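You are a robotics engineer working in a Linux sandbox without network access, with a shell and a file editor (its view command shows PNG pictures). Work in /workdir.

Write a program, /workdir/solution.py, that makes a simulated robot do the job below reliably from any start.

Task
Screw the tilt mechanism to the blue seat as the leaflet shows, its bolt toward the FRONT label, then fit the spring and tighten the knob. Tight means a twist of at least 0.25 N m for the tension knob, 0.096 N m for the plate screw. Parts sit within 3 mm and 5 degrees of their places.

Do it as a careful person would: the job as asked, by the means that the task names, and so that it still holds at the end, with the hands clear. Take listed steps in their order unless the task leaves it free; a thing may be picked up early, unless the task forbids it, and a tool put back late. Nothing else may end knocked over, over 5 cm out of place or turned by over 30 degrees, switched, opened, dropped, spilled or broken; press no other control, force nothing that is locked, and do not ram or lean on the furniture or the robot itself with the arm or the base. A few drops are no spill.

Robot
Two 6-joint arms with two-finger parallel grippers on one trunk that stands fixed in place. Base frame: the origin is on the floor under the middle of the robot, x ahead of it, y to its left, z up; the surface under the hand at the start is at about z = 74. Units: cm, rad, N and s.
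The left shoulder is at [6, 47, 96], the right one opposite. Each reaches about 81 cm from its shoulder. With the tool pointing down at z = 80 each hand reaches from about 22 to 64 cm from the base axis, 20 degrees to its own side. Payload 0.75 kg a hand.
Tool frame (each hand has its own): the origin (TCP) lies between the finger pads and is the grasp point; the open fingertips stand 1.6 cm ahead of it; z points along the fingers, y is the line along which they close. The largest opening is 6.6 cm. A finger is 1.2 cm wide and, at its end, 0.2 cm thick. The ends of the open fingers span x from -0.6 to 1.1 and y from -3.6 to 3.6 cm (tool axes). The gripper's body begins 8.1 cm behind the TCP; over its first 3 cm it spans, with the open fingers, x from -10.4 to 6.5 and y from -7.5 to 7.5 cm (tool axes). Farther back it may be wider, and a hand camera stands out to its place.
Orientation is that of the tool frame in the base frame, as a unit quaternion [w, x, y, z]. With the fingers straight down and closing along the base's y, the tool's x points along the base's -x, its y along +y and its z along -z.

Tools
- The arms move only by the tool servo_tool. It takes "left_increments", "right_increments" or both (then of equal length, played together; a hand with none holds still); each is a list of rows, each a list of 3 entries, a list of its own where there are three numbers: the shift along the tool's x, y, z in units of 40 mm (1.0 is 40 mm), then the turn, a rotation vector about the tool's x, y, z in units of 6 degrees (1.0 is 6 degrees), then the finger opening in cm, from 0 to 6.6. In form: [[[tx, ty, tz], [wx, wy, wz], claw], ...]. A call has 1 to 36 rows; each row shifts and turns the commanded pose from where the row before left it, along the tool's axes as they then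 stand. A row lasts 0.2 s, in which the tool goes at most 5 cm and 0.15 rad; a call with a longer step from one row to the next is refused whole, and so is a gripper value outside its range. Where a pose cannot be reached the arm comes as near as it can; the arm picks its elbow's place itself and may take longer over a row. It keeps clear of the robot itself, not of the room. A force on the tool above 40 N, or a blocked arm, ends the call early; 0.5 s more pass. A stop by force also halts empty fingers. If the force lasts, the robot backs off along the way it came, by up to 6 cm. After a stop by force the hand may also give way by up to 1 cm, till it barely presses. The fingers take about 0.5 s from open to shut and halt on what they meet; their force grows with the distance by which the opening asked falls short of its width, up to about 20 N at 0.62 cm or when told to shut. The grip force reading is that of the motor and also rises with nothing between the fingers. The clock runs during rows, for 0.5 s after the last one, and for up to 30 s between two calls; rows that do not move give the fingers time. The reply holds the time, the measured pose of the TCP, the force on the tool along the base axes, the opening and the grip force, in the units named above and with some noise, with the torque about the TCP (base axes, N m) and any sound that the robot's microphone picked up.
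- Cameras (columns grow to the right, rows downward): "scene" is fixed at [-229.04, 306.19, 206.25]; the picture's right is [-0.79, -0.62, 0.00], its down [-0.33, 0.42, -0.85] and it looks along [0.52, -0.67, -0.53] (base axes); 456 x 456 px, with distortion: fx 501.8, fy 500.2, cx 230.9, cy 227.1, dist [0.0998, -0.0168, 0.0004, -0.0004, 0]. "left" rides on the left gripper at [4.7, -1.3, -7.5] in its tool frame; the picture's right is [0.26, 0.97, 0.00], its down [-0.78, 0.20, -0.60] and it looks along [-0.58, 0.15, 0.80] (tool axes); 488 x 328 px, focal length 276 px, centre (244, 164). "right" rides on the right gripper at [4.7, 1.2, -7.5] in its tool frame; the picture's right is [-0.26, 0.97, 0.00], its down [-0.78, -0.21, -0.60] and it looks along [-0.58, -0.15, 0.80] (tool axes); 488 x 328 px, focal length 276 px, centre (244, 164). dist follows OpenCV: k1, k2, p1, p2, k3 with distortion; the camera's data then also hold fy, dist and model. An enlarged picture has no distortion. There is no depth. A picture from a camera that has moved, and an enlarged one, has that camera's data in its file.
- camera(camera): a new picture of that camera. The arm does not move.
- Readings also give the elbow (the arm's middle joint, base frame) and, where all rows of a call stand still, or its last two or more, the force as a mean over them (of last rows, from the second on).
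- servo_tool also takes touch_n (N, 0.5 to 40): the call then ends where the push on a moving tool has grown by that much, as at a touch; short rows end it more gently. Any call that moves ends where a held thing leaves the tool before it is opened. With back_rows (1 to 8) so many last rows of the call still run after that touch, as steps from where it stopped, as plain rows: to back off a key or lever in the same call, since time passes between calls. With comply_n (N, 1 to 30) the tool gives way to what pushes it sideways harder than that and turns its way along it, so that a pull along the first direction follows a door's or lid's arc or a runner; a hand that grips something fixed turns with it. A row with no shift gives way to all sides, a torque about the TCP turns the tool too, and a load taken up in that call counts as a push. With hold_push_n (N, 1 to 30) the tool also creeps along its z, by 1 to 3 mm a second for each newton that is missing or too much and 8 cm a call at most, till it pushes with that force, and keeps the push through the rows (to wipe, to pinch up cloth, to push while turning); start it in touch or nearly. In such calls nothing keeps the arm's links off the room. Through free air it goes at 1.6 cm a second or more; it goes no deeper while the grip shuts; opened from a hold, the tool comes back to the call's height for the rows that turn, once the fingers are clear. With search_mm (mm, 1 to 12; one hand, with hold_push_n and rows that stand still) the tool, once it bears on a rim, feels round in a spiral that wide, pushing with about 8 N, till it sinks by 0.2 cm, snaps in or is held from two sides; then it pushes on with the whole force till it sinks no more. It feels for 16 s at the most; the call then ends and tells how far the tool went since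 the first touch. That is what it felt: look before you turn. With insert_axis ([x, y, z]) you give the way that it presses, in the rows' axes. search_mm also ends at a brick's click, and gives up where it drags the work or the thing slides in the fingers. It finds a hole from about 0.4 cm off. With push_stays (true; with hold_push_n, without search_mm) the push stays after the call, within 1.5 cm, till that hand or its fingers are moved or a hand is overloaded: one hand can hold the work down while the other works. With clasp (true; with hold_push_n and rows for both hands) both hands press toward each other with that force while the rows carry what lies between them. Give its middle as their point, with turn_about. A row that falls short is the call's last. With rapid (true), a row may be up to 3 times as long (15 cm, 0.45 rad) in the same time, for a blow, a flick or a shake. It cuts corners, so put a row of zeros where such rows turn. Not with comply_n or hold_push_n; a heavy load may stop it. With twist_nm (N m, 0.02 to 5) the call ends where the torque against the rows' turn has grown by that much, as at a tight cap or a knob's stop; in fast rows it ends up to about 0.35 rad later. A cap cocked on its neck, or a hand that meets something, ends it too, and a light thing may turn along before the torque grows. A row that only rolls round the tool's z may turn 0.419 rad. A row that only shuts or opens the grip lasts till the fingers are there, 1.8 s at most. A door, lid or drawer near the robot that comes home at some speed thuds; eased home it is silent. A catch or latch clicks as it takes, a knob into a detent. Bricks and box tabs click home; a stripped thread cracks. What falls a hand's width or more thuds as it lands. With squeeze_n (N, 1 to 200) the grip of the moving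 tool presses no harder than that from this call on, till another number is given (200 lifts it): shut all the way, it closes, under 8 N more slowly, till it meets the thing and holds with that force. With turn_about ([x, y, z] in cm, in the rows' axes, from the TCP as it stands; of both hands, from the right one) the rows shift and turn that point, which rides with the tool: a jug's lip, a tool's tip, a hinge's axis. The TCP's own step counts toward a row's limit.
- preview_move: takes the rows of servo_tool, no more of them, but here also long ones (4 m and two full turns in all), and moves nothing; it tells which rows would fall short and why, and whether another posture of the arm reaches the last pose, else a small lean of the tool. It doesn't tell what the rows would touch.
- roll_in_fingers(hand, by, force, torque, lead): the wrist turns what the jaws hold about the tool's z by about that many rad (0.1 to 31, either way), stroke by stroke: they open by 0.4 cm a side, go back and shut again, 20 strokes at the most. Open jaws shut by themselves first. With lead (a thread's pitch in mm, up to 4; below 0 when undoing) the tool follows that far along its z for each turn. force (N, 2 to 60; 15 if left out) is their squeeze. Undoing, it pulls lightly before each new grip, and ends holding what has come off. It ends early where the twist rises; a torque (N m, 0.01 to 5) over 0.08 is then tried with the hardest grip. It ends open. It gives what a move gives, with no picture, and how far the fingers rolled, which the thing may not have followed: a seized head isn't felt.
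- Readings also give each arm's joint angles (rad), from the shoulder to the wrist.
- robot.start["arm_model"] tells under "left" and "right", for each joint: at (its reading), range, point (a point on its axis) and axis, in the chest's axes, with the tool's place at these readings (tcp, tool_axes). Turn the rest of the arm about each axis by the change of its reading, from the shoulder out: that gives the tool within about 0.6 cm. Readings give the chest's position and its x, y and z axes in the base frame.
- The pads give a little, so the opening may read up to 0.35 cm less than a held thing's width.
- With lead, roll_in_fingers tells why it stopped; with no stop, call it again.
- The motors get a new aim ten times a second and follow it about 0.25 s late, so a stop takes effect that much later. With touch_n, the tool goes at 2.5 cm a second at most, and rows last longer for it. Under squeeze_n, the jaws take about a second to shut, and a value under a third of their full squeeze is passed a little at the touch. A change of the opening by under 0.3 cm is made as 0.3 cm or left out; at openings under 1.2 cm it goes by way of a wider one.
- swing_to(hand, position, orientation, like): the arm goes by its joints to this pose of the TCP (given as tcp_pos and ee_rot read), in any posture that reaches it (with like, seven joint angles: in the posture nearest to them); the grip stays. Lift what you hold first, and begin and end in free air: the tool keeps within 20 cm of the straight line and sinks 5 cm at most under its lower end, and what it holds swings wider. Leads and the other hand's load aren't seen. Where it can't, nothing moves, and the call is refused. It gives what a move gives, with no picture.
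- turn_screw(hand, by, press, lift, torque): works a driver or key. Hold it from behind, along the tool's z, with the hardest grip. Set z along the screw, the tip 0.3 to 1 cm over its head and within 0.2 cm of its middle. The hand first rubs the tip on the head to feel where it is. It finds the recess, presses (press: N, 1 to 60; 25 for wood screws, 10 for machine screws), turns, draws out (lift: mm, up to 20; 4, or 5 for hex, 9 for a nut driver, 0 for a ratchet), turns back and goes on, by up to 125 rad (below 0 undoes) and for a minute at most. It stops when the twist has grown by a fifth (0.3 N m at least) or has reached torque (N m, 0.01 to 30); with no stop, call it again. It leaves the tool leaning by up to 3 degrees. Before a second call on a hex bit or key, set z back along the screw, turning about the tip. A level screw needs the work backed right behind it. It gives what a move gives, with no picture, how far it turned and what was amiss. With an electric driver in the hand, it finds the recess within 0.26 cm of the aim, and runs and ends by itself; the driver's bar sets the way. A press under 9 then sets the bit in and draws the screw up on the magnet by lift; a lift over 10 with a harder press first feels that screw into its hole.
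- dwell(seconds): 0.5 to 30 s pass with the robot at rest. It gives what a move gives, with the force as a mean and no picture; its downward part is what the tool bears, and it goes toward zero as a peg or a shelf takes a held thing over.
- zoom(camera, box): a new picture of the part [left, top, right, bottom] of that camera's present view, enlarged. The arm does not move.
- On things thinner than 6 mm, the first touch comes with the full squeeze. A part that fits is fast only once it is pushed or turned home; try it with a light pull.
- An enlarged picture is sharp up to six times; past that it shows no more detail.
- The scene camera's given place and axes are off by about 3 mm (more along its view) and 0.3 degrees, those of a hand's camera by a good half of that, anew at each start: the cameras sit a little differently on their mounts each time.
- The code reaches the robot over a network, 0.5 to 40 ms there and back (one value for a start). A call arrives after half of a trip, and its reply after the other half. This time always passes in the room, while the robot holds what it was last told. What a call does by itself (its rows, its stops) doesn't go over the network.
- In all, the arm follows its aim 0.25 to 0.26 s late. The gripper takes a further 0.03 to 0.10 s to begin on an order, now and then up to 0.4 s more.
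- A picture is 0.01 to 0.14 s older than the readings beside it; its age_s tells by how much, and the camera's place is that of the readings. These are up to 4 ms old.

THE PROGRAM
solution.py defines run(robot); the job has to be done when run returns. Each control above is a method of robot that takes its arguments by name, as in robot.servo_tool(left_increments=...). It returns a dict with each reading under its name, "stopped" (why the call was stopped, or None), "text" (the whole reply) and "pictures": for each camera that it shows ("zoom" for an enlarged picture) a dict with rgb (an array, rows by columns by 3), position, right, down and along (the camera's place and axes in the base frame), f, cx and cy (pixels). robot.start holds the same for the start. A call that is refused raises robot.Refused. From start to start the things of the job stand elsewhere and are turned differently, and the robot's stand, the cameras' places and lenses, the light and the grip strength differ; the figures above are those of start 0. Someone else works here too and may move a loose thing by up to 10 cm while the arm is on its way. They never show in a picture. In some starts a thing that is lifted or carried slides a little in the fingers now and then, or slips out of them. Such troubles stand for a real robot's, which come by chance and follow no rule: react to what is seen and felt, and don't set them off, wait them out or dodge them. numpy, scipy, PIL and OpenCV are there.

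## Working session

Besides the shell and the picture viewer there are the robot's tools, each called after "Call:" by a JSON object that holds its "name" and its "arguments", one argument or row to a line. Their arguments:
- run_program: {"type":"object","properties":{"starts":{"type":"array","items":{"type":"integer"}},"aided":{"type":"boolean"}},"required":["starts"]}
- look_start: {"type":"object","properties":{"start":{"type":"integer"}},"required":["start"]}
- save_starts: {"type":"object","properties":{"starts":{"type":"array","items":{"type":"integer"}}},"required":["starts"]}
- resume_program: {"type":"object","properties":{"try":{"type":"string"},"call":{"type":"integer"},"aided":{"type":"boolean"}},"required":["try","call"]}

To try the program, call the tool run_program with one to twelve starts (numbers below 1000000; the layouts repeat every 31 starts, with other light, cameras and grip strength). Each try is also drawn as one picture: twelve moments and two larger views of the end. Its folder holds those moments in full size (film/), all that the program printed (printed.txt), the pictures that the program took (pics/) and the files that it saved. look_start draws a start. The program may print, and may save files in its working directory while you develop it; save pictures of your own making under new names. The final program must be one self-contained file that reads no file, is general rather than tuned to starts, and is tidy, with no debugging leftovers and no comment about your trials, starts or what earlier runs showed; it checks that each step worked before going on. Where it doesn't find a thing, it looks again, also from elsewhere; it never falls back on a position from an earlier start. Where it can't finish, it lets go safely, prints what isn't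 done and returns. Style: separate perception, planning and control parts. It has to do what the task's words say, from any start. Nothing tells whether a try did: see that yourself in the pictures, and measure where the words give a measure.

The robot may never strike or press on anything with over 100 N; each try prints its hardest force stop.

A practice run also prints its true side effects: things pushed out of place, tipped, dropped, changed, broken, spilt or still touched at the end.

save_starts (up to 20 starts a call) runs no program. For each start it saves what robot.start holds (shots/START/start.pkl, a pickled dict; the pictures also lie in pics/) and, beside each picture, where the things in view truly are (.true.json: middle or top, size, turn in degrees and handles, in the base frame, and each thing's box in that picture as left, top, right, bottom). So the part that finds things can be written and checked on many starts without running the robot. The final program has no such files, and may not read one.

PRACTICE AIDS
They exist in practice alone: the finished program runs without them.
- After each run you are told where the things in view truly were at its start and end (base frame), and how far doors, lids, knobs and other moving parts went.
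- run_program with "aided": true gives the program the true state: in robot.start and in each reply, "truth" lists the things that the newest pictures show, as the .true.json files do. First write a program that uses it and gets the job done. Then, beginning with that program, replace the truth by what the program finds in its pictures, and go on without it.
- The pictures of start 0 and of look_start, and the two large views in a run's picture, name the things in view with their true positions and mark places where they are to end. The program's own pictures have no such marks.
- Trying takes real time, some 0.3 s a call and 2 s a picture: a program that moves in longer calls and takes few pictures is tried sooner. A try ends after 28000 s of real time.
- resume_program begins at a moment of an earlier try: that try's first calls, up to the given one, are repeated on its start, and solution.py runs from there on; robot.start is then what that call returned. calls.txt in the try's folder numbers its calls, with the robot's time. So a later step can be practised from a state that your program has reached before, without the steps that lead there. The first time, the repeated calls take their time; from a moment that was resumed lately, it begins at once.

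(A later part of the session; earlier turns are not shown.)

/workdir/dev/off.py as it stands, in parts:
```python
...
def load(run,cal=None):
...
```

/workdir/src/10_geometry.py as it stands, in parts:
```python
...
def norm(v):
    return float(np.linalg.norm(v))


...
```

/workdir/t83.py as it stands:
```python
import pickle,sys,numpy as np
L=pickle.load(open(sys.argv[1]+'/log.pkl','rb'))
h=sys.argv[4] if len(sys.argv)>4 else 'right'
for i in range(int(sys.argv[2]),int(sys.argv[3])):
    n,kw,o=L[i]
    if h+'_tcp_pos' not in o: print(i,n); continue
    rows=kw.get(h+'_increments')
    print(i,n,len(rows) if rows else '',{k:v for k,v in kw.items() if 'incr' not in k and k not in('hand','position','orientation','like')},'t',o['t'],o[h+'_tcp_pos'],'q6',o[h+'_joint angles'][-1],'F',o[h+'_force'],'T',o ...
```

```bash
cd /workdir && python t83.py runs/107_start143 985 1008 right; cat runs/107_start143/printed.txt | tail -5; ls runs/107_start143/pics | wc -l; ls runs/107_start143/film; cat t64.py
```

```text
985 servo_tool 3 {} t 1069.2 [43.82, -37.36, 78.07] q6 -0.009 F [1.1, -0.4, 4.2] T [-0.06, 0.09, 0.04] gap 0.95 33.4  []
986 swing_to  {} t 1070.0 [43.63, -37.37, 78.29] q6 -0.014 F [1.1, 0.4, -1.7] T [-0.01, -0.06, 0.03] gap 0.95 32.9  []
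987 swing_to  {} t 1070.8 [43.66, -37.38, 78.75] q6 -0.014 F [0.2, 1.0, -3.1] T [-0.01, -0.12, 0.0] gap 0.95 33.0  []
988 swing_to  {} t 1071.5 [43.65, -37.36, 79.38] q6 -0.012 F [1.2, -0.2, -2.4] T [0.05, -0.11, -0.02] gap 0.95 33.3  []
989 swing_to  {} t 1072.3 [43.69, -37.37, 81.34] q6 -0.007 F [0.9, 0.6, -2.9] T [0.04, -0.07, -0.01] gap 0.95 33.0  []
990 servo_tool 36 {} t 1080.4 [51.06, -7.29, 85.82] q6 -0.005 F [-5.0, -3.4, -0.8] T [0.03, 0.0, 0.02] gap 0.95 33.1  []
991 servo_tool 4 {} t 1081.7 [51.07, -7.28, 85.86] q6 -0.003 F [-1.8, -2.8, -0.4] T [0.05, 0.02, 0.02] gap 0.95 33.3  []
992 dwell  {'seconds': 0.5} t 1082.8 [51.07, -7.27, 85.87] q6 -0.003 F [-1.8, -1.8, -0.1] T [0.03, 0.01, 0.01] gap 0.95 33.2  []
993 zoom
994 swing_to  {} t 1083.7 [52.09, -7.88, 85.9] q6 0.007 F [3.1, 1.8, 0.2] T [-0.06, 0.12, -0.01] gap 0.95 33.4  []
995 swing_to  {} t 1084.5 [51.13, -7.27, 83.61] q6 -0.005 F [0.8, 0.9, 1.7] T [-0.07, 0.04, 0.0] gap 0.95 32.8  []
996 swing_to  {} t 1085.2 [51.9, -8.18, 84.29] q6 0.005 F [1.6, 0.1, -3.0] T [0.09, -0.06, 0.0] gap 0.95 33.4  []
997 swing_to  {} t 1086.0 [51.15, -7.3, 83.4] q6 -0.005 F [0.3, 0.9, 0.7] T [-0.13, 0.04, 0.0] gap 0.95 33.5  []
998 swing_to  {} t 1086.8 [51.12, -7.33, 82.61] q6 -0.007 F [0.2, -0.4, 1.8] T [-0.09, 0.07, 0.04] gap 0.95 33.1  []
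999 swing_to  {} t 1087.6 [51.13, -7.35, 82.09] q6 -0.007 F [0.1, -0.3, 2.9] T [-0.08, 0.09, -0.03] gap 0.95 32.9  []
1000 servo_tool 3 {} t 1088.7 [51.07, -7.37, 81.94] q6 -0.007 F [-3.5, -3.2, 1.7] T [0.09, -0.07, 0.05] gap 2.35 0.0  []
1001 swing_to  {} t 1089.5 [51.11, -7.43, 82.17] q6 -0.007 F [1.1, 1.3, -1.9] T [0.11, -0.06, -0.01] gap 2.35 0.0  []
1002 swing_to  {} t 1090.2 [51.09, -7.44, 82.71] q6 -0.007 F [1.2, 1.6, -1.8] T [0.11, -0.06, -0.03] gap 2.35 0.0  []
1003 swing_to  {} t 1091.0 [51.05, -7.47, 83.26] q6 -0.007 F [0.9, 0.8, -2.0] T [0.08, -0.05, -0.03] gap 2.35 0.0  []
1004 swing_to  {} t 1091.8 [51.13, -7.42, 85.35] q6 -0.007 F [1.7, 1.5, -1.8] T [0.13, -0.05, -0.02] gap 2.35 0.0  []
1005 servo_tool 3 {} t 1093.1 [51.12, -7.36, 85.44] q6 -0.007 F [0.9, 1.6, -2.5] T [0.07, -0.05, -0.03] gap 6.6 0.1  []
1006 swing_to  {} t 1095.2 [44.27, -4.68, 91.93] q6 0.684 F [0.7, 0.6, -1.9] T [0.02, -0.08, -0.06] gap 6.6 0.0  []
1007 dwell  {'seconds': 0.5} t 1096.2 [44.3, -4.63, 92.01] q6 0.684 F [1.8, 1.1, -1.8] T [-0.01, -0.07, -0.03] gap 6.6 0.0  []
screws Bumped('left hand: stopped in row 11 (left hand): the arm was blocked; the commanded pose is now the measured one')
screws Failure('the screw that fell was not found')
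screws Failure('the screw that fell was not found')
1838
00_0s.png
01_72s.png
02_148s.png
03_306s.png
04_573s.png
05_785s.png
06_1193s.png
07_1630s.png
08_2114s.png
09_2467s.png
10_2885s.png
11_3273s.png
exec(open('dev/off.py').read())
run,ck,src=sys.argv[1:4]; ids=[int(a) for a in sys.argv[4:]]
J,V,L=loadck('runs/'+run,ck,'runs/'+src)
ids=[max(j for j in V if j<=i) for i in ids]; print(ids,[V[i].pose.p.round(1) for i in ids])
tile([gam(bgr(V[i]),0.7) for i in ids],3 if len(ids)!=4 else 2)
```

```bash
cd /workdir && cat src/64_driver.py
```

```text
class DriverStep:
    """Drives the screws home with the electric driver, and puts that back."""

    LOW, APART = 14.3, 4.2   # how high the driver is gripped, and how far apart two hands grip it
    REACH = 72.0             # how far from its shoulder a hand drives screws
    EMPTY = 2.0              # a bit that sinks so far has met no screw

    def __init__(self, bench):
        self.bench = bench
        self.salvage = Salvage(bench)
        self.hand = None
        self.grip = self.home = None
        self.driven = [False] * 4
        self.reversed = False

    def stands(self):
        """Whether the driver is seen in either hole of the tool block; its place is noted then."""
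        bench = self.bench
        block = bench.places[ToolBlock]
        ends = [block, block @ Pose(R=rot_z(math.pi))]
        tops = np.array([end(ToolBlock.HOLE + Driver.LENGTH * UP) for end in ends])
        bench.obstacles[Driver.NAME] = [Box(*ToolBlock.TOOLS, block)]
        views = [bench.right.picture()
                 for _ in bench.watch(bench.right, tops, (14, 24), (0, deg(50)), 2, 3, [Driver.NAME])]
        for end in ends if views else ():
            pose = locate(views, Driver, end(ToolBlock.HOLE), 2.0)
            dbg('driver', pose and (pose.p - end(ToolBlock.HOLE), wrap(pose.yaw - end.yaw, math.pi / 2)))
            if pose is not None:
                bench.note(ToolBlock, end)
                bench.note(Driver, Pose(pose.p, rot_z(end.yaw + wrap(pose.yaw - end.yaw, math.pi / 2))))
                bench.lost = None
                return True
        return False

    def plan_take(self):
        """The grip, the driver's pose that it turns it to, and the posture before it."""
        hand, place, options = self.bench.right, self.bench.places[Driver], []
        for face, twist in itertools.product(range(4), (0, 7, -7, 14, -14)):
            grip, turned = Driver.grip(self.LOW, face), place @ Pose(R=rot_z(deg(twist)))
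            goal = turned @ grip
            for strain, q, before in hand.planner.stands(goal, goal.R[:, 2], 6.0, [Driver.NAME]):
                lift = hand.planner.line(q, goal.shifted(8.5 * UP))
                if lift is not None:
                    options.append((max(strain, hand.planner.strain(lift[-1])) + abs(twist) / 14, grip, turned, before))
        if not options:
            raise Failure("no grip reaches the electric screwdriver")
        return min(options, key=lambda option: option[0])[1:]

    def grasp(self, hand, place, grip, before):
        """Grips the driver where it stands or is held out; tells if the fingers have it."""
        goal = place @ grip
        way = goal.R[:, 2]
        hand.grip(Hand.OPEN)
        hand.travel(before)
        hand.slide(goal.shifted(-1.2 * way))
        hand.approach(goal, way=way, within=0.08, tries=3)
        held = abs(hand.grip(0.0) - Driver.WIDTH) < 0.2
        dbg('gap', hand.gap, hand.q, hand.pose.p - goal.p)
        if not held:
            hand.planner.shun(hand.q)
            hand.withdraw()
        return held

    def note_hold(self, hand, pose):
        self.hand, self.grip = hand, pose.inverse() @ hand.pose
        hand.hold(Driver.SPHERES, pose, Driver.WEIGHT, pivots=True)

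    @property
    def pose(self):
        return self.hand.pose @ self.grip.inverse()

    def look(self):
        """Sees how the driver now sits in the hand; gives the enlarged picture of its bit."""
        hand = self.hand
        pose = find_held_driver(hand.picture(), self.pose)
        if pose is None and abs(hand.gap - Driver.WIDTH) > 0.5:
            raise Dropped("the electric screwdriver is no longer in the hand")
        pose = pose or self.pose
        view = hand.picture(pose.p, 4.5)
        pose = find_bit(view, pose)
        dbg('look', (self.pose.inverse() @ pose).p, np.degrees(log_rot((self.pose.inverse() @ pose).R)))
        self.note_hold(hand, pose)
        return view

    def take_standing(self):
        bench, hand = self.bench, self.bench.right
        grip, place, before = self.plan_take()
        bench.make_room(hand, before)
        if self.grasp(hand, place, grip, before):
            self.home = self.home or bench.places[ToolBlock].inverse() @ bench.places[Driver]
            del bench.obstacles[Driver.NAME]
            self.note_hold(hand, place)
            for height in np.linspace(0.5, 9.0, 8):
                hand.move(hand.posture((place @ self.grip).shifted(height * UP), swivel=True))
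            dbg('lifted', self.pose.p - place.p, self.pose.R[:, 2], hand.q, hand.body.overloaded(hand.q))

    def plan_retrieval(self, place):
        """For the lying driver: a hand, its pose, the posture before that and the grip once it has shut; or None."""
        options, heights = [], (17.2,) if self.reversed else (self.LOW, 16.0, 18.5)
        for hand, face, height, roll in itertools.product(
                (self.bench.right, self.bench.left), range(4), heights, (0, 15, -15, 30, -30)):
            grip = Driver.grip(height, face)
            pose, cost = place @ Pose(R=rot_z(deg(roll))) @ grip, abs(roll) / 15 + (height - self.LOW) / 4
            options += [(cost + take.cost, hand, take.pose, take.before, grip)
                        for take in hand.planner.reaches(Driver, place, pose, Hand.OPEN, 6.0, True)]
        return min(options, key=lambda option: option[0])[1:] if options else None

    def take_fallen(self):
        """Picks the fallen driver up; if it lies badly for that, it is only laid out anew."""
        bench = self.bench
        place = self.salvage.find(Driver, bench.lost)
        bench.lost, place = place(middle_of(Driver)), orient_driver(self.salvage.views, place)
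        if place is None:
            return
        self.reversed |= bool(place.R[2, 1] > 0.7)   # it has landed on the bar's red end
        plan = self.plan_retrieval(place)
        if plan is None:
            bench.lost = self.salvage.lay_out(Driver, place, self.plan_retrieval)
            return
        hand, pose, before, grip = plan
        dbg('retrieve', hand.name, place(16.6 * UP), place.R[:, 2], place.R[:, 1], pose.R[:, 2], grip.p)
        bench.make_room(hand, before)
        if self.grasp(hand, Pose(), pose, before):
            del bench.obstacles[Driver.NAME]
            bench.lost = None
            self.note_hold(hand, hand.pose @ grip.inverse())
            hand.rise(0.5, 1.5, 3.0, 6.0)
            self.look()

    def take(self):
        """Takes the driver from its hole, or from wherever it has fallen."""
        bench = self.bench
        for _ in range(5):
            block = bench.places[ToolBlock].p
            if (bench.lost is None or norm((bench.lost - block)[:2]) < 10) and self.stands():
                self.take_standing()
            elif bench.lost is None:
                bench.find(bench.right, ToolBlock, [block], 12)
            else:
                self.take_fallen()
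            if self.hand is not None:
                return
        raise Failure("the electric screwdriver could not be gripped")

    def stand(self, hand, grip, point, yaws=None):
        """The best way to hold the driver upright on a point: (strain, its pose, the posture over it), or None."""
        if yaws is None:
            heading = hand.arm.bearing(point) - math.atan2(grip.R[1, 2], grip.R[0, 2])
            yaws = [heading + side * deg(turn) for turn in (8, 16, 26, 40, 60, 85) for side in (-1, 1)]
        options = []
        for place in (Pose(point, rot_z(yaw)) for yaw in yaws):
            for strain, _, over in hand.planner.stands(place @ grip, -UP, 3.0, ["other arm"]):
                options.append((strain + hand.planner.distance(over, hand.q) / 150, strain, place, over))
        return min(options, key=lambda option: option[0])[1:] if options else None

    def hover(self, place, height):
        """Brings the tip true to a height over a place."""
        hand, goal = self.hand, (place @ self.grip).shifted(height * UP)
        if hand.pose.p[2] > goal.p[2] + 1:
            hand.step(goal.shifted(0.3 * UP))
        hand.approach(goal, hand.pivot, tries=5)

    def press(self, place):
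        """Sets the bit on a head and follows it down. Gives how far it sank, and whether the clutch clicked."""
        hand, link = self.hand, self.bench.link
        clicks, depths = link.clicks, []
        hand.advance((place @ self.grip).shifted(-0.15 * UP))
        while link.clicks == clicks and (len(depths) < 7 or depths[-1] - depths[-5] > 0.06) and len(depths) < 40:
            depths.append(place.p[2] - self.pose.p[2])
            if depths[-1] > self.EMPTY:
                break
            hand.advance((place @ self.grip).shifted(-(depths[-1] + 0.05) * UP), hand.pivot, min(2 * len(depths), 7))
            hand.rest()
            dbg('    press', self.pose.p - place.p, link.clicks - clicks)
        sunk = place.p[2] - self.pose.p[2]
        self.draw_out()
        return sunk, link.clicks > clicks

    def draw_out(self):
        """Lifts the bit from the head, after turning back within its play so that it does not bind."""
        hand, seated = self.hand, self.pose
        for twist in (3, 6, 0, 9):
            hand.relax()
            hand.move(hand.posture(seated @ Pose(R=rot_z(deg(twist))) @ self.grip))
            hand.rise(0.3, 0.7)
            dbg('    out', twist, self.pose.p - seated.p, self.pose.yaw - seated.yaw)
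            if self.pose.p[2] > seated.p[2] + 0.4:
                return hand.rise(1.0, 3.2)
        raise Failure("the bit sticks in a screw")

    def drive(self, k):
        """Drives a screw home, feeling round about if the bit does not take it; tells if it did."""
        bench, hand = self.bench, self.hand
        plan = self.stand(hand, self.grip, bench.heads[k])
        dbg('drive', hand.name, k, plan and (plan[0], plan[2], hand.body.overloaded(plan[2])))
        if plan is None:
            raise Failure("a screw is out of the driver's reach")
        bench.make_room(hand, plan[2])
        hand.travel(plan[2])
        for radius, angle in [(0.0, 0), (0.0, 0)] + [(0.13, a) for a in range(0, 360, 72)]:
            head = find_head(self.look(), Screw.ON_PLATE, bench.heads[k], 0.5, 0.45)
            head = bench.heads[k] if head is None else head
            place = Pose(head + radius * rot_z(deg(angle))[:, 0], rot_z(self.pose.yaw))
            self.hover(place, 0.35)
            dbg('hover', self.pose.p - place.p)
            sunk, clicked = self.press(place)
            if sunk > self.EMPTY or (clicked and sunk > 0.3):
                return sunk < self.EMPTY
        return False

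    def plan_meeting(self, meeting):
        """The postures in which one hand holds the driver out, and the other is about to come to a pose on it."""
        holder, seat, options = self.hand, self.bench.seat.p, []
        heading = holder.arm.side * math.pi / 2 - math.atan2(self.grip.R[1, 2], self.grip.R[0, 2])
        for back, turn in itertools.product((11, 15, 19), (0, -15, 15)):
            place = Pose([seat[0] - back, 0.0, Seat.TOP + 7], rot_z(heading + deg(turn)))
            for holds, comes in itertools.product(*(
                    hand.planner.stands(pose, pose.R[:, 2], 7.0, ["other arm"], 2.0)
                    for hand, pose in ((holder, place @ self.grip), (self.bench.other(holder), place @ meeting)))):
                cost = holder.planner.distance(holds[1], holder.q) / 150 + abs(place.p[0] - 33) / 20
                options.append((cost + holds[0] + comes[0], holds[1], comes[2]))
        if not options:
            raise Failure("no place is found where both hands reach the driver")
        return min(options, key=lambda option: option[0])[1:]

    def hold_out(self, meeting):
        """Holds the driver out to the free hand; gives that hand's posture before it comes to a pose on the driver."""
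        out, before = self.plan_meeting(meeting)
        self.bench.park(self.bench.other(self.hand))
        self.hand.travel(out)
        self.look()
        dbg('held out', self.pose.p, self.pose.R[:, 2], out, before, meeting.p)
        return before

    @property
    def far_face(self):
        """The number of the driver's face that points away from the hand."""
        return (round(math.atan2(self.grip.R[1, 2], self.grip.R[0, 2]) / (math.pi / 2)) + 2) % 4

    def hand_over(self):
        giver, taker = self.hand, self.bench.other(self.hand)
        for _ in range(3):
            self.look()
            grip = Driver.grip(self.grip.p[2] + (self.APART if self.grip.p[2] < 16.3 else -self.APART), self.far_face)
            before = self.hold_out(grip)
            if self.grasp(taker, self.pose, grip, before):
                self.note_hold(taker, self.pose)
                taker.relax()
                giver.withdraw()
                return self.bench.park(giver)
        raise Failure("the driver could not be handed over")

    def set_way(self):
        """Pushes the green end of the way bar in with the free hand's shut fingers."""
        if self.far_face != 3:
            self.hand_over()
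        pusher, tip = self.bench.other(self.hand), np.array([0.0, 0.0, 1.6])
        meeting = Pose(Driver.BAR[0] + [0, 2.0, 0], Driver.grip(0.0, 3).R) @ Pose(-tip)
        before = self.hold_out(meeting)
        goal, way = self.pose @ meeting, -self.pose.R[:, 1]
        pusher.grip(0.0)
        pusher.travel(before)
        pusher.slide(goal.shifted(-1.0 * way))
        pusher.approach(goal, tip, way, tries=4)
        pusher.shove(tip, way, 1.1, 3.0)
        pusher.withdraw()
        self.bench.park(pusher)
        self.reversed = False

    def put_back(self):
        """Stands the driver in its hole again, and looks whether it has stayed there."""
        bench = self.bench
        if self.hand is not bench.right:
            self.hand_over()
        hand = self.hand
        for _ in range(6):
            home = bench.places[ToolBlock] @ self.home
            mouth = np.r_[home.p[:2], ToolBlock.TOP]
            plan = self.stand(hand, self.grip, mouth + 1.0 * UP, home.yaw + np.radians([0, 7, -7, 14, -14]))
            if plan is None:
                raise Failure("the driver's hole is out of reach")
            bench.make_room(hand, plan[2])
            hand.travel(plan[2])
            self.look()
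            mouth = find_mouth(hand.picture(mouth, 5.0), mouth, 1.5)
            if mouth is None:
                bench.find(bench.left, ToolBlock, [bench.places[ToolBlock].p], 12)
                continue
            place = Pose(mouth, rot_z(self.pose.yaw))
            self.hover(place, 0.5)
            self.look()
            goal = place @ self.grip
            if norm((self.pose.p - mouth)[:2]) < 0.2 and hand.advance(goal.shifted(-0.9 * UP), hand.pivot) < 0.4:
                hand.slide(goal.shifted((home.p[2] - mouth[2]) * UP), 0.8)
                dbg('back', self.pose.p - home.p, self.pose.yaw - home.yaw)
                self.hand, bench.lost = None, home.p
                hand.withdraw()
                return self.stands()
            hand.rise(0.5, 1.5, 3.0)
        raise Failure("the electric screwdriver could not be put back")

    def drive_all(self):
        """Drives the screws, first those of the hand that has the driver. Gives one that did not go home, else None."""
        for hand in (self.hand, self.bench.other(self.hand)):
            for k in self.share(hand, [k for k in range(4) if not self.driven[k]]):
                if self.hand is not hand:
                    self.hand_over()
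                self.driven[k] = self.drive(k)
                if not self.driven[k]:
                    return k
        return None

    def stands_proud(self, k):
        """Whether a screw's head is seen to stand above the plate."""
        spot = np.r_[self.bench.heads[k][:2], Screw.SEATED]
        hand = self.bench.nearer(spot)
        self.bench.park(self.bench.other(hand))
        views = [hand.picture(spot, 3.5) for _ in self.bench.watch(
            hand, spot + grid([-1, 1], [-1, 1], 0.3), (15, 28), (deg(12), deg(40)), 3, 3)]
        level = find_head_level(views, spot) if len(views) > 1 else None
        return level is not None and level > Screw.SEATED + 0.35

    def run(self):
        bench, self.hand, loose = self.bench, None, None
        for _ in range(5):
            try:
                self.take()
                if self.reversed:
                    self.set_way()
                loose = self.drive_all()
                if self.put_back():
                    break
            except Dropped:
                bench.after_drop()
                self.hand = None
                dbg('TROUBLE', bench.lost)
            except Failure:
                if self.hand is not None:
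                    self.put_back()
                raise
        else:
            raise Failure("the electric screwdriver does not stay in the hand or in its hole")
        if loose is not None:
            bench.lost, bench.heads[loose] = bench.heads[loose], None
            raise Failure("a screw could not be driven home")
        for k in (*self.share(bench.right, range(4)), *self.share(bench.left, range(4))):
            self.driven[k] = not self.stands_proud(k)
        if not all(self.driven):
            raise Failure("a screw stands proud of the plate")

    def share(self, hand, screws):
        """Of some screws, those for a hand: all if the right one reaches them, else those nearer to its shoulder."""
        bench = self.bench
        far = {arm: [norm((head - arm.arm.shoulder)[:2]) for head in bench.heads] for arm in (bench.left, bench.right)}
        by_right = [max(far[bench.right]) < self.REACH or a < b for a, b in zip(far[bench.right], far[bench.left])]
        return sorted((k for k in screws if by_right[k] == (hand is bench.right)), key=far[hand].__getitem__)
```

```bash
cd /workdir && cat src/65_bolt.py; grep -n "def fit_some" -A22 src/*.py; grep -n "def locate" -A30 src/30_perception.py
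```

```text
Carry = namedtuple("Carry", "cost hand place take put spot")


class BoltStep:
    """Puts the spring and the knob on the bolt, and tightens the knob."""

    TWISTS = (0.42, 0.35)   # N m: what ends a stroke, and the next one that confirms it
    TURNS = 7

    def __init__(self, bench):
        self.bench = bench
        self.salvage = Salvage(bench)
        self.bolt = None

    def find_mechanism(self):
        """Looks for the mechanism anew, as the seat may have shifted; gives where the bolt's end is then."""
        bench = self.bench
        old = bench.places[Mechanism]
        bench.park(bench.right)
        bench.find(bench.left, Mechanism, [old.p], 10)
        bench.set_seat(bench.places[Mechanism] @ old.inverse() @ bench.seat)
        bench.park(bench.left)
        return bench.places[Mechanism](Mechanism.BOLT)

    def find_bolt(self):
        bench = self.bench
        for half in (0.6, 1.2, 0.8):
            spot = self.find_mechanism() if half == 0.8 else bench.places[Mechanism](Mechanism.BOLT)
            self.bolt = bench.inspect(bench.right, spot, lambda view: find_bolt(view, spot, half), views=4)
            if self.bolt is not None:
                return
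        raise Failure("the bolt is not seen")

    def on_bolt(self, z):
        return np.r_[self.bolt[:2], z]

    def plan(self, kind, place, spot=None):
        """The best way to carry a thing from a place to the bolt, or to a given spot; None if there is none."""
        goal, ends, options = Pose(self.on_bolt(kind.SEATED) if spot is None else spot), [place], []
        if kind is Spring and place.R[2, 2] < 0.5:
            ends.append(place @ Pose(kind.HEIGHT * UP, rot_x(math.pi)))
        for hand in (self.bench.right, self.bench.left):
            planner = hand.planner
            puts = planner.grips(kind, goal, self.bolt[2] + 2 - kind.SEATED, ignore=[Spring.NAME])
            for end in ends if puts else ():
                pair = planner.pair(planner.grips(kind, end, 7.5, head_on=True), puts)
                if pair is not None:
                    options.append(Carry(pair[0].cost + pair[1].cost - hand.arm.side, hand, end, *pair, spot))
        return min(options, key=lambda carry: carry.cost, default=None)

    def plan_relay(self, kind, place):
        """The best way to a free spot from where the thing can be carried to the bolt; None if there is none."""
        options = []
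        for spot in self.salvage.free_spots(kind, place):
            second = self.plan(kind, Pose(spot))
            first = second and self.plan(kind, place, spot)
            if first:
                options.append(first._replace(cost=first.cost + second.cost))
        return min(options, key=lambda carry: carry.cost, default=None)

    def plan_standing(self, kind):
        """Finds a standing thing anew, and checks from just before the grip that it is still there; gives the plan."""
        bench = self.bench
        for attempt in range(6):
            looker = bench.nearer(bench.places[kind].p)
            bench.park(bench.other(looker))
            shift, place = bench.look_again(looker, kind), bench.places[kind]
            carry = self.plan(kind, place) or self.plan_relay(kind, place)
            if carry is None:
                raise Failure(f"no grip carries the {kind.NAME} to the bolt")
            dbg('carry', carry.hand.name, carry.cost, carry.take.style, carry.spot)
            bench.make_room(carry.hand, carry.take.before)
            carry.hand.grip(kind.OPENING)
            carry.hand.travel(carry.take.before)
            if stands_at(carry.hand.picture(), kind, place) or (attempt and shift < 0.5):
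                return carry
        raise Failure(f"the {kind.NAME} is not seen to stay at its place")

    def put(self, hand, kind, foot, grip):
        """Lowers the held thing over the bolt till it rests, trying round about if it stops short."""
        R = grip.pose.R
        self.bench.make_room(hand, grip.before)
        hand.travel(grip.before)
        for radius, angle in [(0.0, 0)] + [(r, a + 50 * r) for r in (0.6, 1.1) for a in range(0, 360, 60)]:
            def at(z):
                return Pose(self.on_bolt(z) + radius * rot_z(deg(angle))[:, 0] - R @ foot, R)

            hand.approach(at(self.bolt[2] + 1.2), foot, within=0.05, tries=4)
            for z in np.arange(self.bolt[2] + 0.3, kind.SEATED - 1.0, -0.6):
                hand.step(at(z))
                if hand.pose(foot)[2] - z > 0.8:
                    break
            dbg('   lowered', hand.pose(foot) - self.on_bolt(kind.SEATED))
            if hand.pose(foot)[2] < kind.SEATED + 1.3:
                return hand.let_go(kind)
            hand.slide(at(self.bolt[2] + 1.5), 0.6)
        raise Failure(f"the {kind.NAME} does not go over the bolt")

    def pictures(self, kind, z):
        """Pictures from several sides of the top of a thing whose foot is at a level on the bolt."""
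        bench, top = self.bench, self.on_bolt(z + kind.HEIGHT)
        hand = min((bench.right, bench.left), key=lambda hand: norm(hand.pose.p - top))
        return [hand.picture(top, 9.0) for _ in bench.watch(
            hand, top + grid([-2, 2], [-2, 2], 0.3), (17, 28), (deg(10), deg(40)), 3, 3, [kind.NAME, Mechanism.NAME])]

    def seated(self, kind):
        """Whether a thing is seen to rest on the bolt."""
        views, spot = self.pictures(kind, kind.SEATED), self.on_bolt(kind.SEATED)
        return (find_spring_on_bolt if kind is Spring else find_knob_on_bolt)(views, spot) is not None

    def move(self, kind, carry):
        """Carries a thing as planned, and notes where it is to be looked for then."""
        bench, hand = self.bench, carry.hand
        bench.make_room(hand, carry.take.before)
        held = hand.pick_up(kind, carry.place, carry.take)
        if held is None:
            bench.lost = carry.place.p
        elif carry.spot is None:
            self.put(hand, kind, held.p, carry.put)
            bench.lost = self.bolt
        else:
            bench.lost = self.salvage.set_down(hand, kind, held, Pose(carry.spot), carry.put)

    def fit(self, kind):
        """Brings a thing onto the bolt, from where it stands or from wherever it falls on the way."""
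        bench = self.bench
        if self.bolt is None:
            self.find_bolt()
        for _ in range(12):
            try:
                if bench.lost is None:
                    self.move(kind, self.plan_standing(kind))
                elif norm((bench.lost - self.bolt)[:2]) < 4 and self.seated(kind):
                    bench.lost = None
                    return bench.note(kind, Pose(self.on_bolt(kind.SEATED)))
                else:
                    place = self.salvage.find(kind, bench.lost, [bench.places[Knob if kind is Spring else Spring].p])
                    bench.lost, carry = place.p, self.plan(kind, place) or self.plan_relay(kind, place)
                    if carry is not None:
                        self.move(kind, carry)
                    else:
                        bench.lost = self.salvage.lay_out(kind, place, lambda other: self.plan(kind, other))
            except Dropped:
                bench.after_drop()
                dbg('TROUBLE', bench.lost)
        raise Failure(f"the {kind.NAME} could not be put on the bolt")

    def plan_strokes(self):
        """The hand that turns the knob, and its postures for a stroke: whole sixths of a turn where they fit."""
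        point = self.on_bolt(Knob.SEATED + Knob.GRIP - Knob.TRAVEL / 2)
        hand, stroke = max(((hand, hand.planner.stroke(point, [Spring.NAME, Knob.NAME, "other arm"]))
                            for hand in (self.bench.right, self.bench.left)), key=lambda plan: (len(plan[1]) - 1) // 12)
        if len(stroke) < 6:
            raise Failure("no hand can turn the knob")
        spare = (len(stroke) - 1) % 12 if len(stroke) > 12 else 0
        return hand, stroke[spare // 2:][:len(stroke) - spare]

    @staticmethod
    def turn(hand, stroke, twist):
        """Turns what the hand grips through a stroke; tells if the twist ended that.

        The twist counts from the beginning of a call, so each part of the stroke begins slack.
        """
        for k in range(0, len(stroke) - 1, 12):
            try:
                hand.follow(stroke[k:k + 13], deg(2.6), twist_nm=twist)
            except (Tight, Dropped) as end:
                return isinstance(end, Tight)
            finally:
                dbg('   part', k, hand.link.reading[hand.name + '_torque'], hand.link.reading[hand.name + '_force'], hand.gap)
                hand.relax()
        return False

    def wind(self):
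        """Turns the knob, stroke by stroke, until two strokes in a row end by the twist. Tells if they did."""
        hand, stroke = self.plan_strokes()
        dbg('stroke', hand.name, len(stroke), stroke[0], stroke[-1], hand.arm.tool(stroke[0]).R[:, 2])
        begin = hand.arm.tool(stroke[0])
        forth = [hand.arm.solve(hand.arm.tool(q).shifted(-0.15 * UP * k / len(stroke)), q, 0.0)
                 for k, q in enumerate(stroke)]
        self.bench.park(self.bench.other(hand))
        hand.grip(Hand.OPEN)
        hand.travel(hand.planner.line(stroke[0], begin.shifted(5 * UP))[-1])
        hand.approach(begin.shifted(4.5 * UP), tries=3)
        hand.slide(begin, 0.8)
        steps = stops = 0
        while stops < 2 and steps * 5 < 360 * self.TURNS and Knob.WIDTHS[0] < hand.grip(0.0) < Knob.WIDTHS[1]:
            stops = stops + 1 if self.turn(hand, forth, self.TWISTS[stops]) else 0
            reached, gripped = int(hand.planner.distance(np.array(stroke), hand.q).argmin()), hand.gap > Knob.WIDTHS[0]
            steps += max(reached, 3)
            dbg('turned', steps * 5, stops)
            hand.grip(Hand.OPEN)
            if not gripped:
                break
            if stops < 2 and reached:
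                hand.follow(stroke[reached::-1])
        hand.grip(Hand.OPEN)
        hand.slide(hand.pose.shifted(5 * UP))
        return stops == 2

    def knob_level(self):
        """How high the knob's foot is on the bolt, whose place is noted anew."""
        for attempt in range(4):
            z = Knob.SEATED - Knob.TRAVEL * (0.3 if attempt % 2 else 1.0)
            foot = find_knob_on_bolt(self.pictures(Knob, z), self.on_bolt(z))
            if foot is not None:
                self.bolt = np.r_[foot[:2], self.bolt[2]]
                return foot[2]
            if attempt == 1:
                self.bolt = self.find_mechanism()
        raise Failure("the knob is not seen on the bolt")

    def tighten(self):
        for _ in range(3):
            stopped = self.wind()
            if self.knob_level() < Knob.SEATED - 0.4 and stopped:
                return
        raise Failure("the knob is not tight")
src/30_perception.py:189:def fit_some(model, found, slack):
src/30_perception.py-190-    """The level pose that brings four or three model points within slack of found ones; None if there is none."""
src/30_perception.py-191-    known = np.flatnonzero(np.isfinite(found).all(1))
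src/30_perception.py-192-    for count in (4, 3):
src/30_perception.py-193-        fits = [(fit_level(model[some], found[some]), some) for some in map(list, itertools.combinations(known, count))]
src/30_perception.py-194-        miss, pose = min(((np.abs(pose(model[some]) - found[some]).max(), pose) for pose, some in fits),
src/30_perception.py-195-                         key=lambda fit: fit[0], default=(math.inf, None))
src/30_perception.py-196-        if miss < slack:
src/30_perception.py-197-            return pose
src/30_perception.py-198-    return None
src/30_perception.py-199-
src/30_perception.py-200-
src/30_perception.py-201-def apart(one, other):
src/30_perception.py-202-    """How far the four holes lie from each other, at worst, in two poses."""
src/30_perception.py-203-    return np.linalg.norm(one(Seat.HOLES) - other(Seat.HOLES), axis=1).max()
src/30_perception.py-204-
src/30_perception.py-205-
src/30_perception.py-206-def seat_from_nuts(found):
src/30_perception.py-207-    """The seat's pose but for a half turn, from three or four inserts; None if they form no such pattern."""
src/30_perception.py-208-    for count in (4, 3):
src/30_perception.py-209-        for chosen in itertools.permutations(found, count):
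src/30_perception.py-210-            for model in (Seat.HOLES[:count], Seat.HOLES[-count:]):
src/30_perception.py-211-                pose = fit_level(model, np.array(chosen))
5:def locate(views, kind, centre, half, yaw=None, needed=0.6):
6-    """Looks for an upright thing of a kind within half of a centre, and near a yaw if that is given."""
7-    if kind.PERIOD == 0:
8-        yaws = [0.0]
9-    else:
10-        turn = 1.5 * kind.STEP / max(np.linalg.norm(o.points[:, :2], axis=1).max() for o in kind.EDGES)
11-        yaws = np.arange(0, kind.PERIOD, turn) if yaw is None else yaw + np.arange(-3, 4) * turn
12-    fits = [fit_outlines(views, kind.EDGES, pose, 2 * kind.STEP, "xyt" if kind.PERIOD else "xy", needed)
13-            for score, pose in search(views, kind.EDGES, centre, half, kind.STEP, yaws, 2, needed)
14-            if score > kind.SCORE]
15-    pose, share = max(fits, key=lambda fit: fit[1], default=(None, 0.0))
16-    return pose if share > kind.SHARE else None
17-
18-
19-def stands_at(view, kind, pose):
20-    """Whether a picture from any side shows a round thing at a place."""
21-    score = search([view], kind.EDGES, pose.p, 0.4, kind.STEP, needed=0.25)[0][0]
22-    dbg('      stands %.2f' % score)
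23-    return score > 0.6 * kind.SCORE
24-
25-
26-def find_hole(view, centre, half):
27-    """The middle of a hole in the plate, on the seat's level; None if none shows."""
28-    top, foot = (Outline.circle([0, 0, z], Mechanism.HOLE, count=90, glossy=True) for z in (Mechanism.PLATE, 0.0))
29-    far_side = foot.outward @ (view.pose.p - centre) < -0.3 * norm((view.pose.p - centre)[:2])
30-    score, pose = search([view], [top, foot.part(far_side)], centre, half, 0.015)[0]
31-    return pose.p if score > 0.36 else None
32-
33-
34-def find_nut_below(view, hole, half):
35-    """The middle of the insert that shows through a hole of the plate; None if none shows."""
```

```bash
cd /workdir && cat t83.py; cat dev/off.py | head -60; cat ov.sh; cat dev/rec2.py
```

```text
import pickle,sys,numpy as np
L=pickle.load(open(sys.argv[1]+'/log.pkl','rb'))
h=sys.argv[4] if len(sys.argv)>4 else 'right'
for i in range(int(sys.argv[2]),int(sys.argv[3])):
    n,kw,o=L[i]
    if h+'_tcp_pos' not in o: print(i,n); continue
    rows=kw.get(h+'_increments')
    print(i,n,len(rows) if rows else '',{k:v for k,v in kw.items() if 'incr' not in k and k not in('hand','position','orientation','like')},'t',o['t'],o[h+'_tcp_pos'],'q6',o[h+'_joint angles'][-1],'F',o[h+'_force'],'T',o[h+'_torque'],'gap',o[h+'_finger_gap'],o[h+'_gripper_force'],o['stopped'] or '',[l[:120] for l in o['text'].split('\n') if 'heard' in l])
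import glob,sys
for f_ in sorted(glob.glob('/workdir/src/[1-6]*.py')): exec(compile(open(f_).read(),f_,'exec'))
exec(open('/workdir/dev/rec2.py').read())
def load(run,cal=None):
    L=pickle.load(open(run+'/log.pkl','rb')); st=L[0][2]
    A={h:Arm(h,st) for h in ('left','right')}
    if cal:
        for h in A: A[h].calibrate(cal[h])
    last=st; out={}; prev=st
    for i,(n,kw,o) in enumerate(L):
        if 'left_tcp_pos' in o and n not in ('camera','zoom'): prev=last; last=o
        if n in('camera','zoom') and kw['camera']!='scene':
            h=kw['camera']; pic=list(o['pictures'].values())[0]
            v=View(A[h],A[h].joints_of(last),last[h+'_finger_gap'],pic); v.reply=o; v.last=last; v.prev=prev; v.i=i; v.pic=pic; out[i]=v
    return out,L,A
def tri(obs):
    A=np.zeros((3,3)); b=np.zeros(3)
    for v,uv in obs:
        d=unit(v.rays(uv)); M=np.eye(3)-np.outer(d,d); A+=M; b+=M@v.pose.p
    P=np.linalg.solve(A,b); return P,[round(norm(v.project(P)-uv),1) for v,uv in obs]
def ortho(v,F,z,xr,yr,s=30):
    xs=np.arange(xr[0],xr[1],1/s); ys=np.arange(yr[1],yr[0],-1/s); X,Y=np.meshgrid(xs,ys)
    return v.sample(F(np.dstack([X,Y,np.full_like(X,z)])))[...,::-1].clip(0,255).astype('u1')
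def tile(ims,cols,out='m1.png'):
    h=max(i.shape[0] for i in ims); w=max(i.shape[1] for i in ims)
    ims=[np.pad(i if i.ndim==3 else np.dstack([i]*3),((0,h-i.shape[0]+2),(0,w-i.shape[1]+2),(0,0))).clip(0,255).astype('u1') for i in ims]
    while len(ims)%cols: ims.append(np.zeros_like(ims[0]))
    cv2.imwrite(out,np.vstack([np.hstack(ims[i:i+cols]) for i in range(0,len(ims),cols)]))
def bgr(v): return np.ascontiguousarray(v.rgb[...,::-1]).astype('u1')
def gam(im,g=0.6): return (255*(np.clip(im,0,255)/255.)**g).astype('u1')
def loadcal(run):
    c=pickle.load(open(run+'/cal.pkl','rb')); V,L,A=load(run,c); return V,L,A,Pose(*c['seat']),c['n']

class _RB:
    def __init__(s,st): s.start=st; s.base=0; s.Refused=Exception
def loadck(run,name='cal',src=None):
    L=pickle.load(open(run+'/log.pkl','rb')); J=restore(_RB(L[-1][2] if 'left_tcp_pos' in L[-1][2] else L[0][2]),open((src or run)+'/'+name+'.ck','rb').read())
    A={'left':J.left.arm,'right':J.right.arm}; last=L[0][2]; V={}
    base=0 if 'arm_model' in L[0][2] and L[0][2]['t']==0 else pickle.load(open((src or run)+'/'+name+'.ck','rb'))[0]
    for i,(n,kw,o) in enumerate(L):
        if 'left_tcp_pos' in o and n not in ('camera','zoom'): last=o
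        if n in('camera','zoom') and kw['camera']!='scene':
            h=kw['camera']; oh='left' if h=='right' else 'right'; pic=list(o['pictures'].values())[0]
            b=Body(A[oh]); b.opening=last[oh+'_finger_gap']; c,r=b.spheres(A[oh].joints_of(last))
            v=View(A[h],A[h].joints_of(last),last[h+'_finger_gap'],pic,(c[0],r)); v.reply=o; v.last=last; v.i=i+base; V[i+base]=v
    return J,V,{i+base:l for i,l in enumerate(L)}
def draw(v,outlines,pose,s=2):
    im=cv2.resize(gam(bgr(v),0.7),None,fx=s,fy=s,interpolation=cv2.INTER_CUBIC)
    for o in outlines:
        p=o.at(pose,v.pose.p); sh=v.shows(p.points,3,0.25)
        for uv,k in zip(v.project(p.points),sh):
            if abs(uv).max()<2000: cv2.circle(im,tuple((uv*s).astype(int).tolist()),1,(0,255,0) if k else (0,0,255),-1)
    return im
#!/bin/bash
for r in runs/$1*; do echo -n "== $r: "; grep 'checkpoint\|TROUBLE\|Failure:\|Error\|Bumped:\|Dropped:\|NoPath:\|SHOULDER' $r/o.txt | sed 's/  */ /g;s/<run_path>.//' | cut -c1-${W:-110} | awk '/checkpoint/{printf "%s:%s ", $3,$5; next}{printf "\n   %s ", $0}'; echo; done
import pickle,time
np.set_printoptions(precision=3, suppress=True, linewidth=170)
class Rec:
    def __init__(s, robot):
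        s.base = 0; s._r = robot; s.start = robot.start; s.Refused = robot.Refused; s.log = [('start', {}, robot.start)]; s.t0=time.time()
    def __getattr__(s, name):
        def f(**kw):
            try: o = getattr(s._r, name)(**kw)
            except s.Refused as e:
                print('REFUSED',name,str(e)[:150]); raise
            s.log.append((name, kw, o)); return o
        return f
    def save(s): pickle.dump(s.log, open('log.pkl', 'wb')); print('real %.0f s, %d calls'%(time.time()-s.t0,len(s.log)))
CAL={4:{'left': [0.01401, -0.00215, -0.00964, -0.04375, -0.00688, -0.02042, -0.00768, -0.11561, -0.05139, 0.00386, 0.00635, 0.0669, 0.04458, 0.06517, -0.00172, 0.00097, 1e-05], 'right': [0.00781, 0.00171, -0.00201, -0.02454, -0.01719, -0.00305, -0.00291, 0.1145, -0.04471, -0.00158, -0.00147, 0.16434, 0.15966, 0.01816, -0.00291, -0.00055, -0.00013]},
8:{'left': [-0.00342, 0.00643, 0.00664, -0.00038, -0.01755, 0.06659, -0.00189, 0.03259, 0.06862, -0.0007, -0.0085, -0.04134, -0.15075, 0.11043, -0.00192, 0.0006, -7e-05], 'right': [-0.00108, 0.00014, 0.00035, 0.01371, -0.02479, 0.0022, -0.00523, -0.03483, -0.03796, 0.00101, -0.00035, 0.22588, 0.05596, -0.46636, 0.00058, 0.00087, 1e-05]}}
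def truth(o,name): return [t for t in o.get('truth',[]) if name in t['name']]
def notes(o): return [l[:150] for l in o['text'].split('\n') if not any(l.startswith(k) for k in ('t:','left_','right_','chest','head pan','left joints','right joints','stops so far','stopped in'))]
def tr(o,*names):
    for t in o.get('truth',[]):
        if any(n in t['name'] for n in names): print('     ',t['name'][:22],t['centre'],'yaw',t.get('yaw'),'tilt',t.get('tilt'),t.get('now',''))
def sayt(rb,H,tip=(0,0,0),tag=''):
    o=H.link.reading; P=H.pose
    print('#%d'%(len(rb.log)-1),'t%.1f'%o['t'],tag,H.name[0],P(tip).round(2),'F',o.get(H.name+'_mean force',o[H.name+'_force']),'T',o[H.name+'_torque'],'gap',H.gap,o['stopped'] or '',notes(o) or '')
import io,base64,zlib
def ckpt(rb,J,name):
    J.link.call('dwell',seconds=0.5)
    class P(pickle.Pickler):
        def persistent_id(s,o):
            if o is rb: return 'robot'
            if o is J.link.reading: return 'reading'
            if isinstance(o,type) and globals().get(o.__name__) is o and o.__module__==Pose.__module__: return o.__name__
            if isinstance(o,View): return 'None'
    for h in (J.left,J.right): h._joints=None,None
    b=io.BytesIO(); P(b).dump(J); n=len(rb.log)-1+rb.base
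    pickle.dump((n,b.getvalue()),open(name+'.ck','wb')); print('checkpoint',name,'call',n,'t',J.link.reading['t'],'cpu %.0f'%time.process_time())
def restore(rb,blob=None):
    n,b=pickle.loads(blob or zlib.decompress(base64.b64decode(CKPT if not isinstance(CKPT,dict) else CKPT[min(CKPT,key=lambda t:abs(t-rb.start["t"]))])))
    class U(pickle.Unpickler):
        def persistent_load(s,k): return rb if k=='robot' else rb.start if k=='reading' else None if k=='None' else globals()[k]
    rb.base=n; J=U(io.BytesIO(b)).load()
    for h in (J.left,J.right): h.body.__dict__.setdefault('weight',0.0)
    J.set_seat(J.seat); J.__dict__.setdefault('heads',[None]*4)
    return J
import traceback
def guarded(robot,body):
    rb=Rec(robot); import builtins; f=open('o.txt','w')
    globals()['print']=lambda *a: builtins.print('#%d'%(len(rb.log)-1+rb.base),*a,file=f,flush=True)
    try: body(rb,restore(rb) if 'CKPT' in globals() else Bench(rb))
    except Exception as e:
        print(traceback.format_exc()); builtins.print(repr(e)[:300])
    finally: rb.save(); f.close()
_restore=restore
def restore(rb,blob=None):
    J=_restore(rb,blob); J.obstacles['wall']=[Box([-50,-300,0],[300,-61,300])]
    for h in (J.left,J.right): h.__dict__.setdefault('lag',np.zeros(6)); h.__dict__.setdefault('origin',h.command); h.__dict__.setdefault('pivot',None); J.link.__dict__.setdefault('clicks',0)
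    return J
def dbg(*a): print(*a)
Box.corner=0.0
Planner.shunned=np.zeros((0,6))
Bench.lost=None
Bench.starts={}
ScrewStep.drift=np.zeros((4,3))
Body.strength=1025.0
```

```bash
cd /workdir && cat > t90.py <<'E'
import pickle,sys,glob,re,numpy as np
for r in sorted(glob.glob('runs/107_*'))+sorted(glob.glob('runs/10[3-6]_*')):
    try: L=pickle.load(open(r+'/log.pkl','rb'))
    except Exception as e: continue
    if L[0][2]['t']!=0: continue
    out=[];sg=[]
    for l in open(r+'/o.txt'):
        m=re.match(r'#(\d+) gap ([\d.]+) \[.*\] (\(|None)',l)
        if m:
            i=int(m[1]); h='left' if 'left_increments' in L[i][1] else 'right'
            if i+3<len(L) and all(L[i+k][0]=='swing_to' for k in (1,2,3)):
                out.append(round(np.linalg.norm(np.array(L[i+3][2][h+'_tcp_pos'])-L[i][2][h+'_tcp_pos']),2))
        if ' sight ' in l: sg.append('n' if l.strip().endswith('None') else '.')
    print(r[5:],[float(x) for x in out],''.join(sg))
E
python t90.py; df -h /workdir | tail -1
```

```text
107_start133 [1.44, 1.37, 1.3, 1.16, 1.42, 1.36, 1.44, 1.35] .........
107_start134 [1.58, 1.21, 1.37, 1.42, 1.41, 1.4, 1.4] ........
107_start135 [1.41, 1.37, 1.44, 1.4, 1.39, 1.39, 1.4] .......
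107_start136 [1.34, 1.27, 1.42, 1.39, 1.38, 1.33, 1.31] ........
107_start137 [1.41, 1.44, 1.4, 1.33, 1.36, 1.23, 1.27] ........
107_start138 [1.33, 1.41, 1.28, 1.34, 1.39, 1.39, 1.21] .........
107_start139 [1.32, 1.44, 1.4, 1.3, 1.33, 1.36, 1.37, 1.35] .........
107_start140 [1.37, 1.36, 1.39, 1.35, 1.3, 1.36, 1.36] .......
107_start141 [1.41, 1.37, 1.39, 1.32, 1.39, 1.28, 1.39] .........
107_start142 [1.42, 1.33, 1.39, 1.5, 1.49, 1.44, 1.35, 1.35] ..........
107_start143 [1.32, 0.22, 1.47, 1.54, 1.48, 1.34, 1.47, 1.46, 1.55, 1.41, 1.38, 1.29, 1.31, 1.34] ..nnnn
107_start144 [1.39, 1.3, 1.34, 1.4, 1.39, 1.35, 1.28] ........
/dev/vda        252G  9.3G   72G  12% /
```

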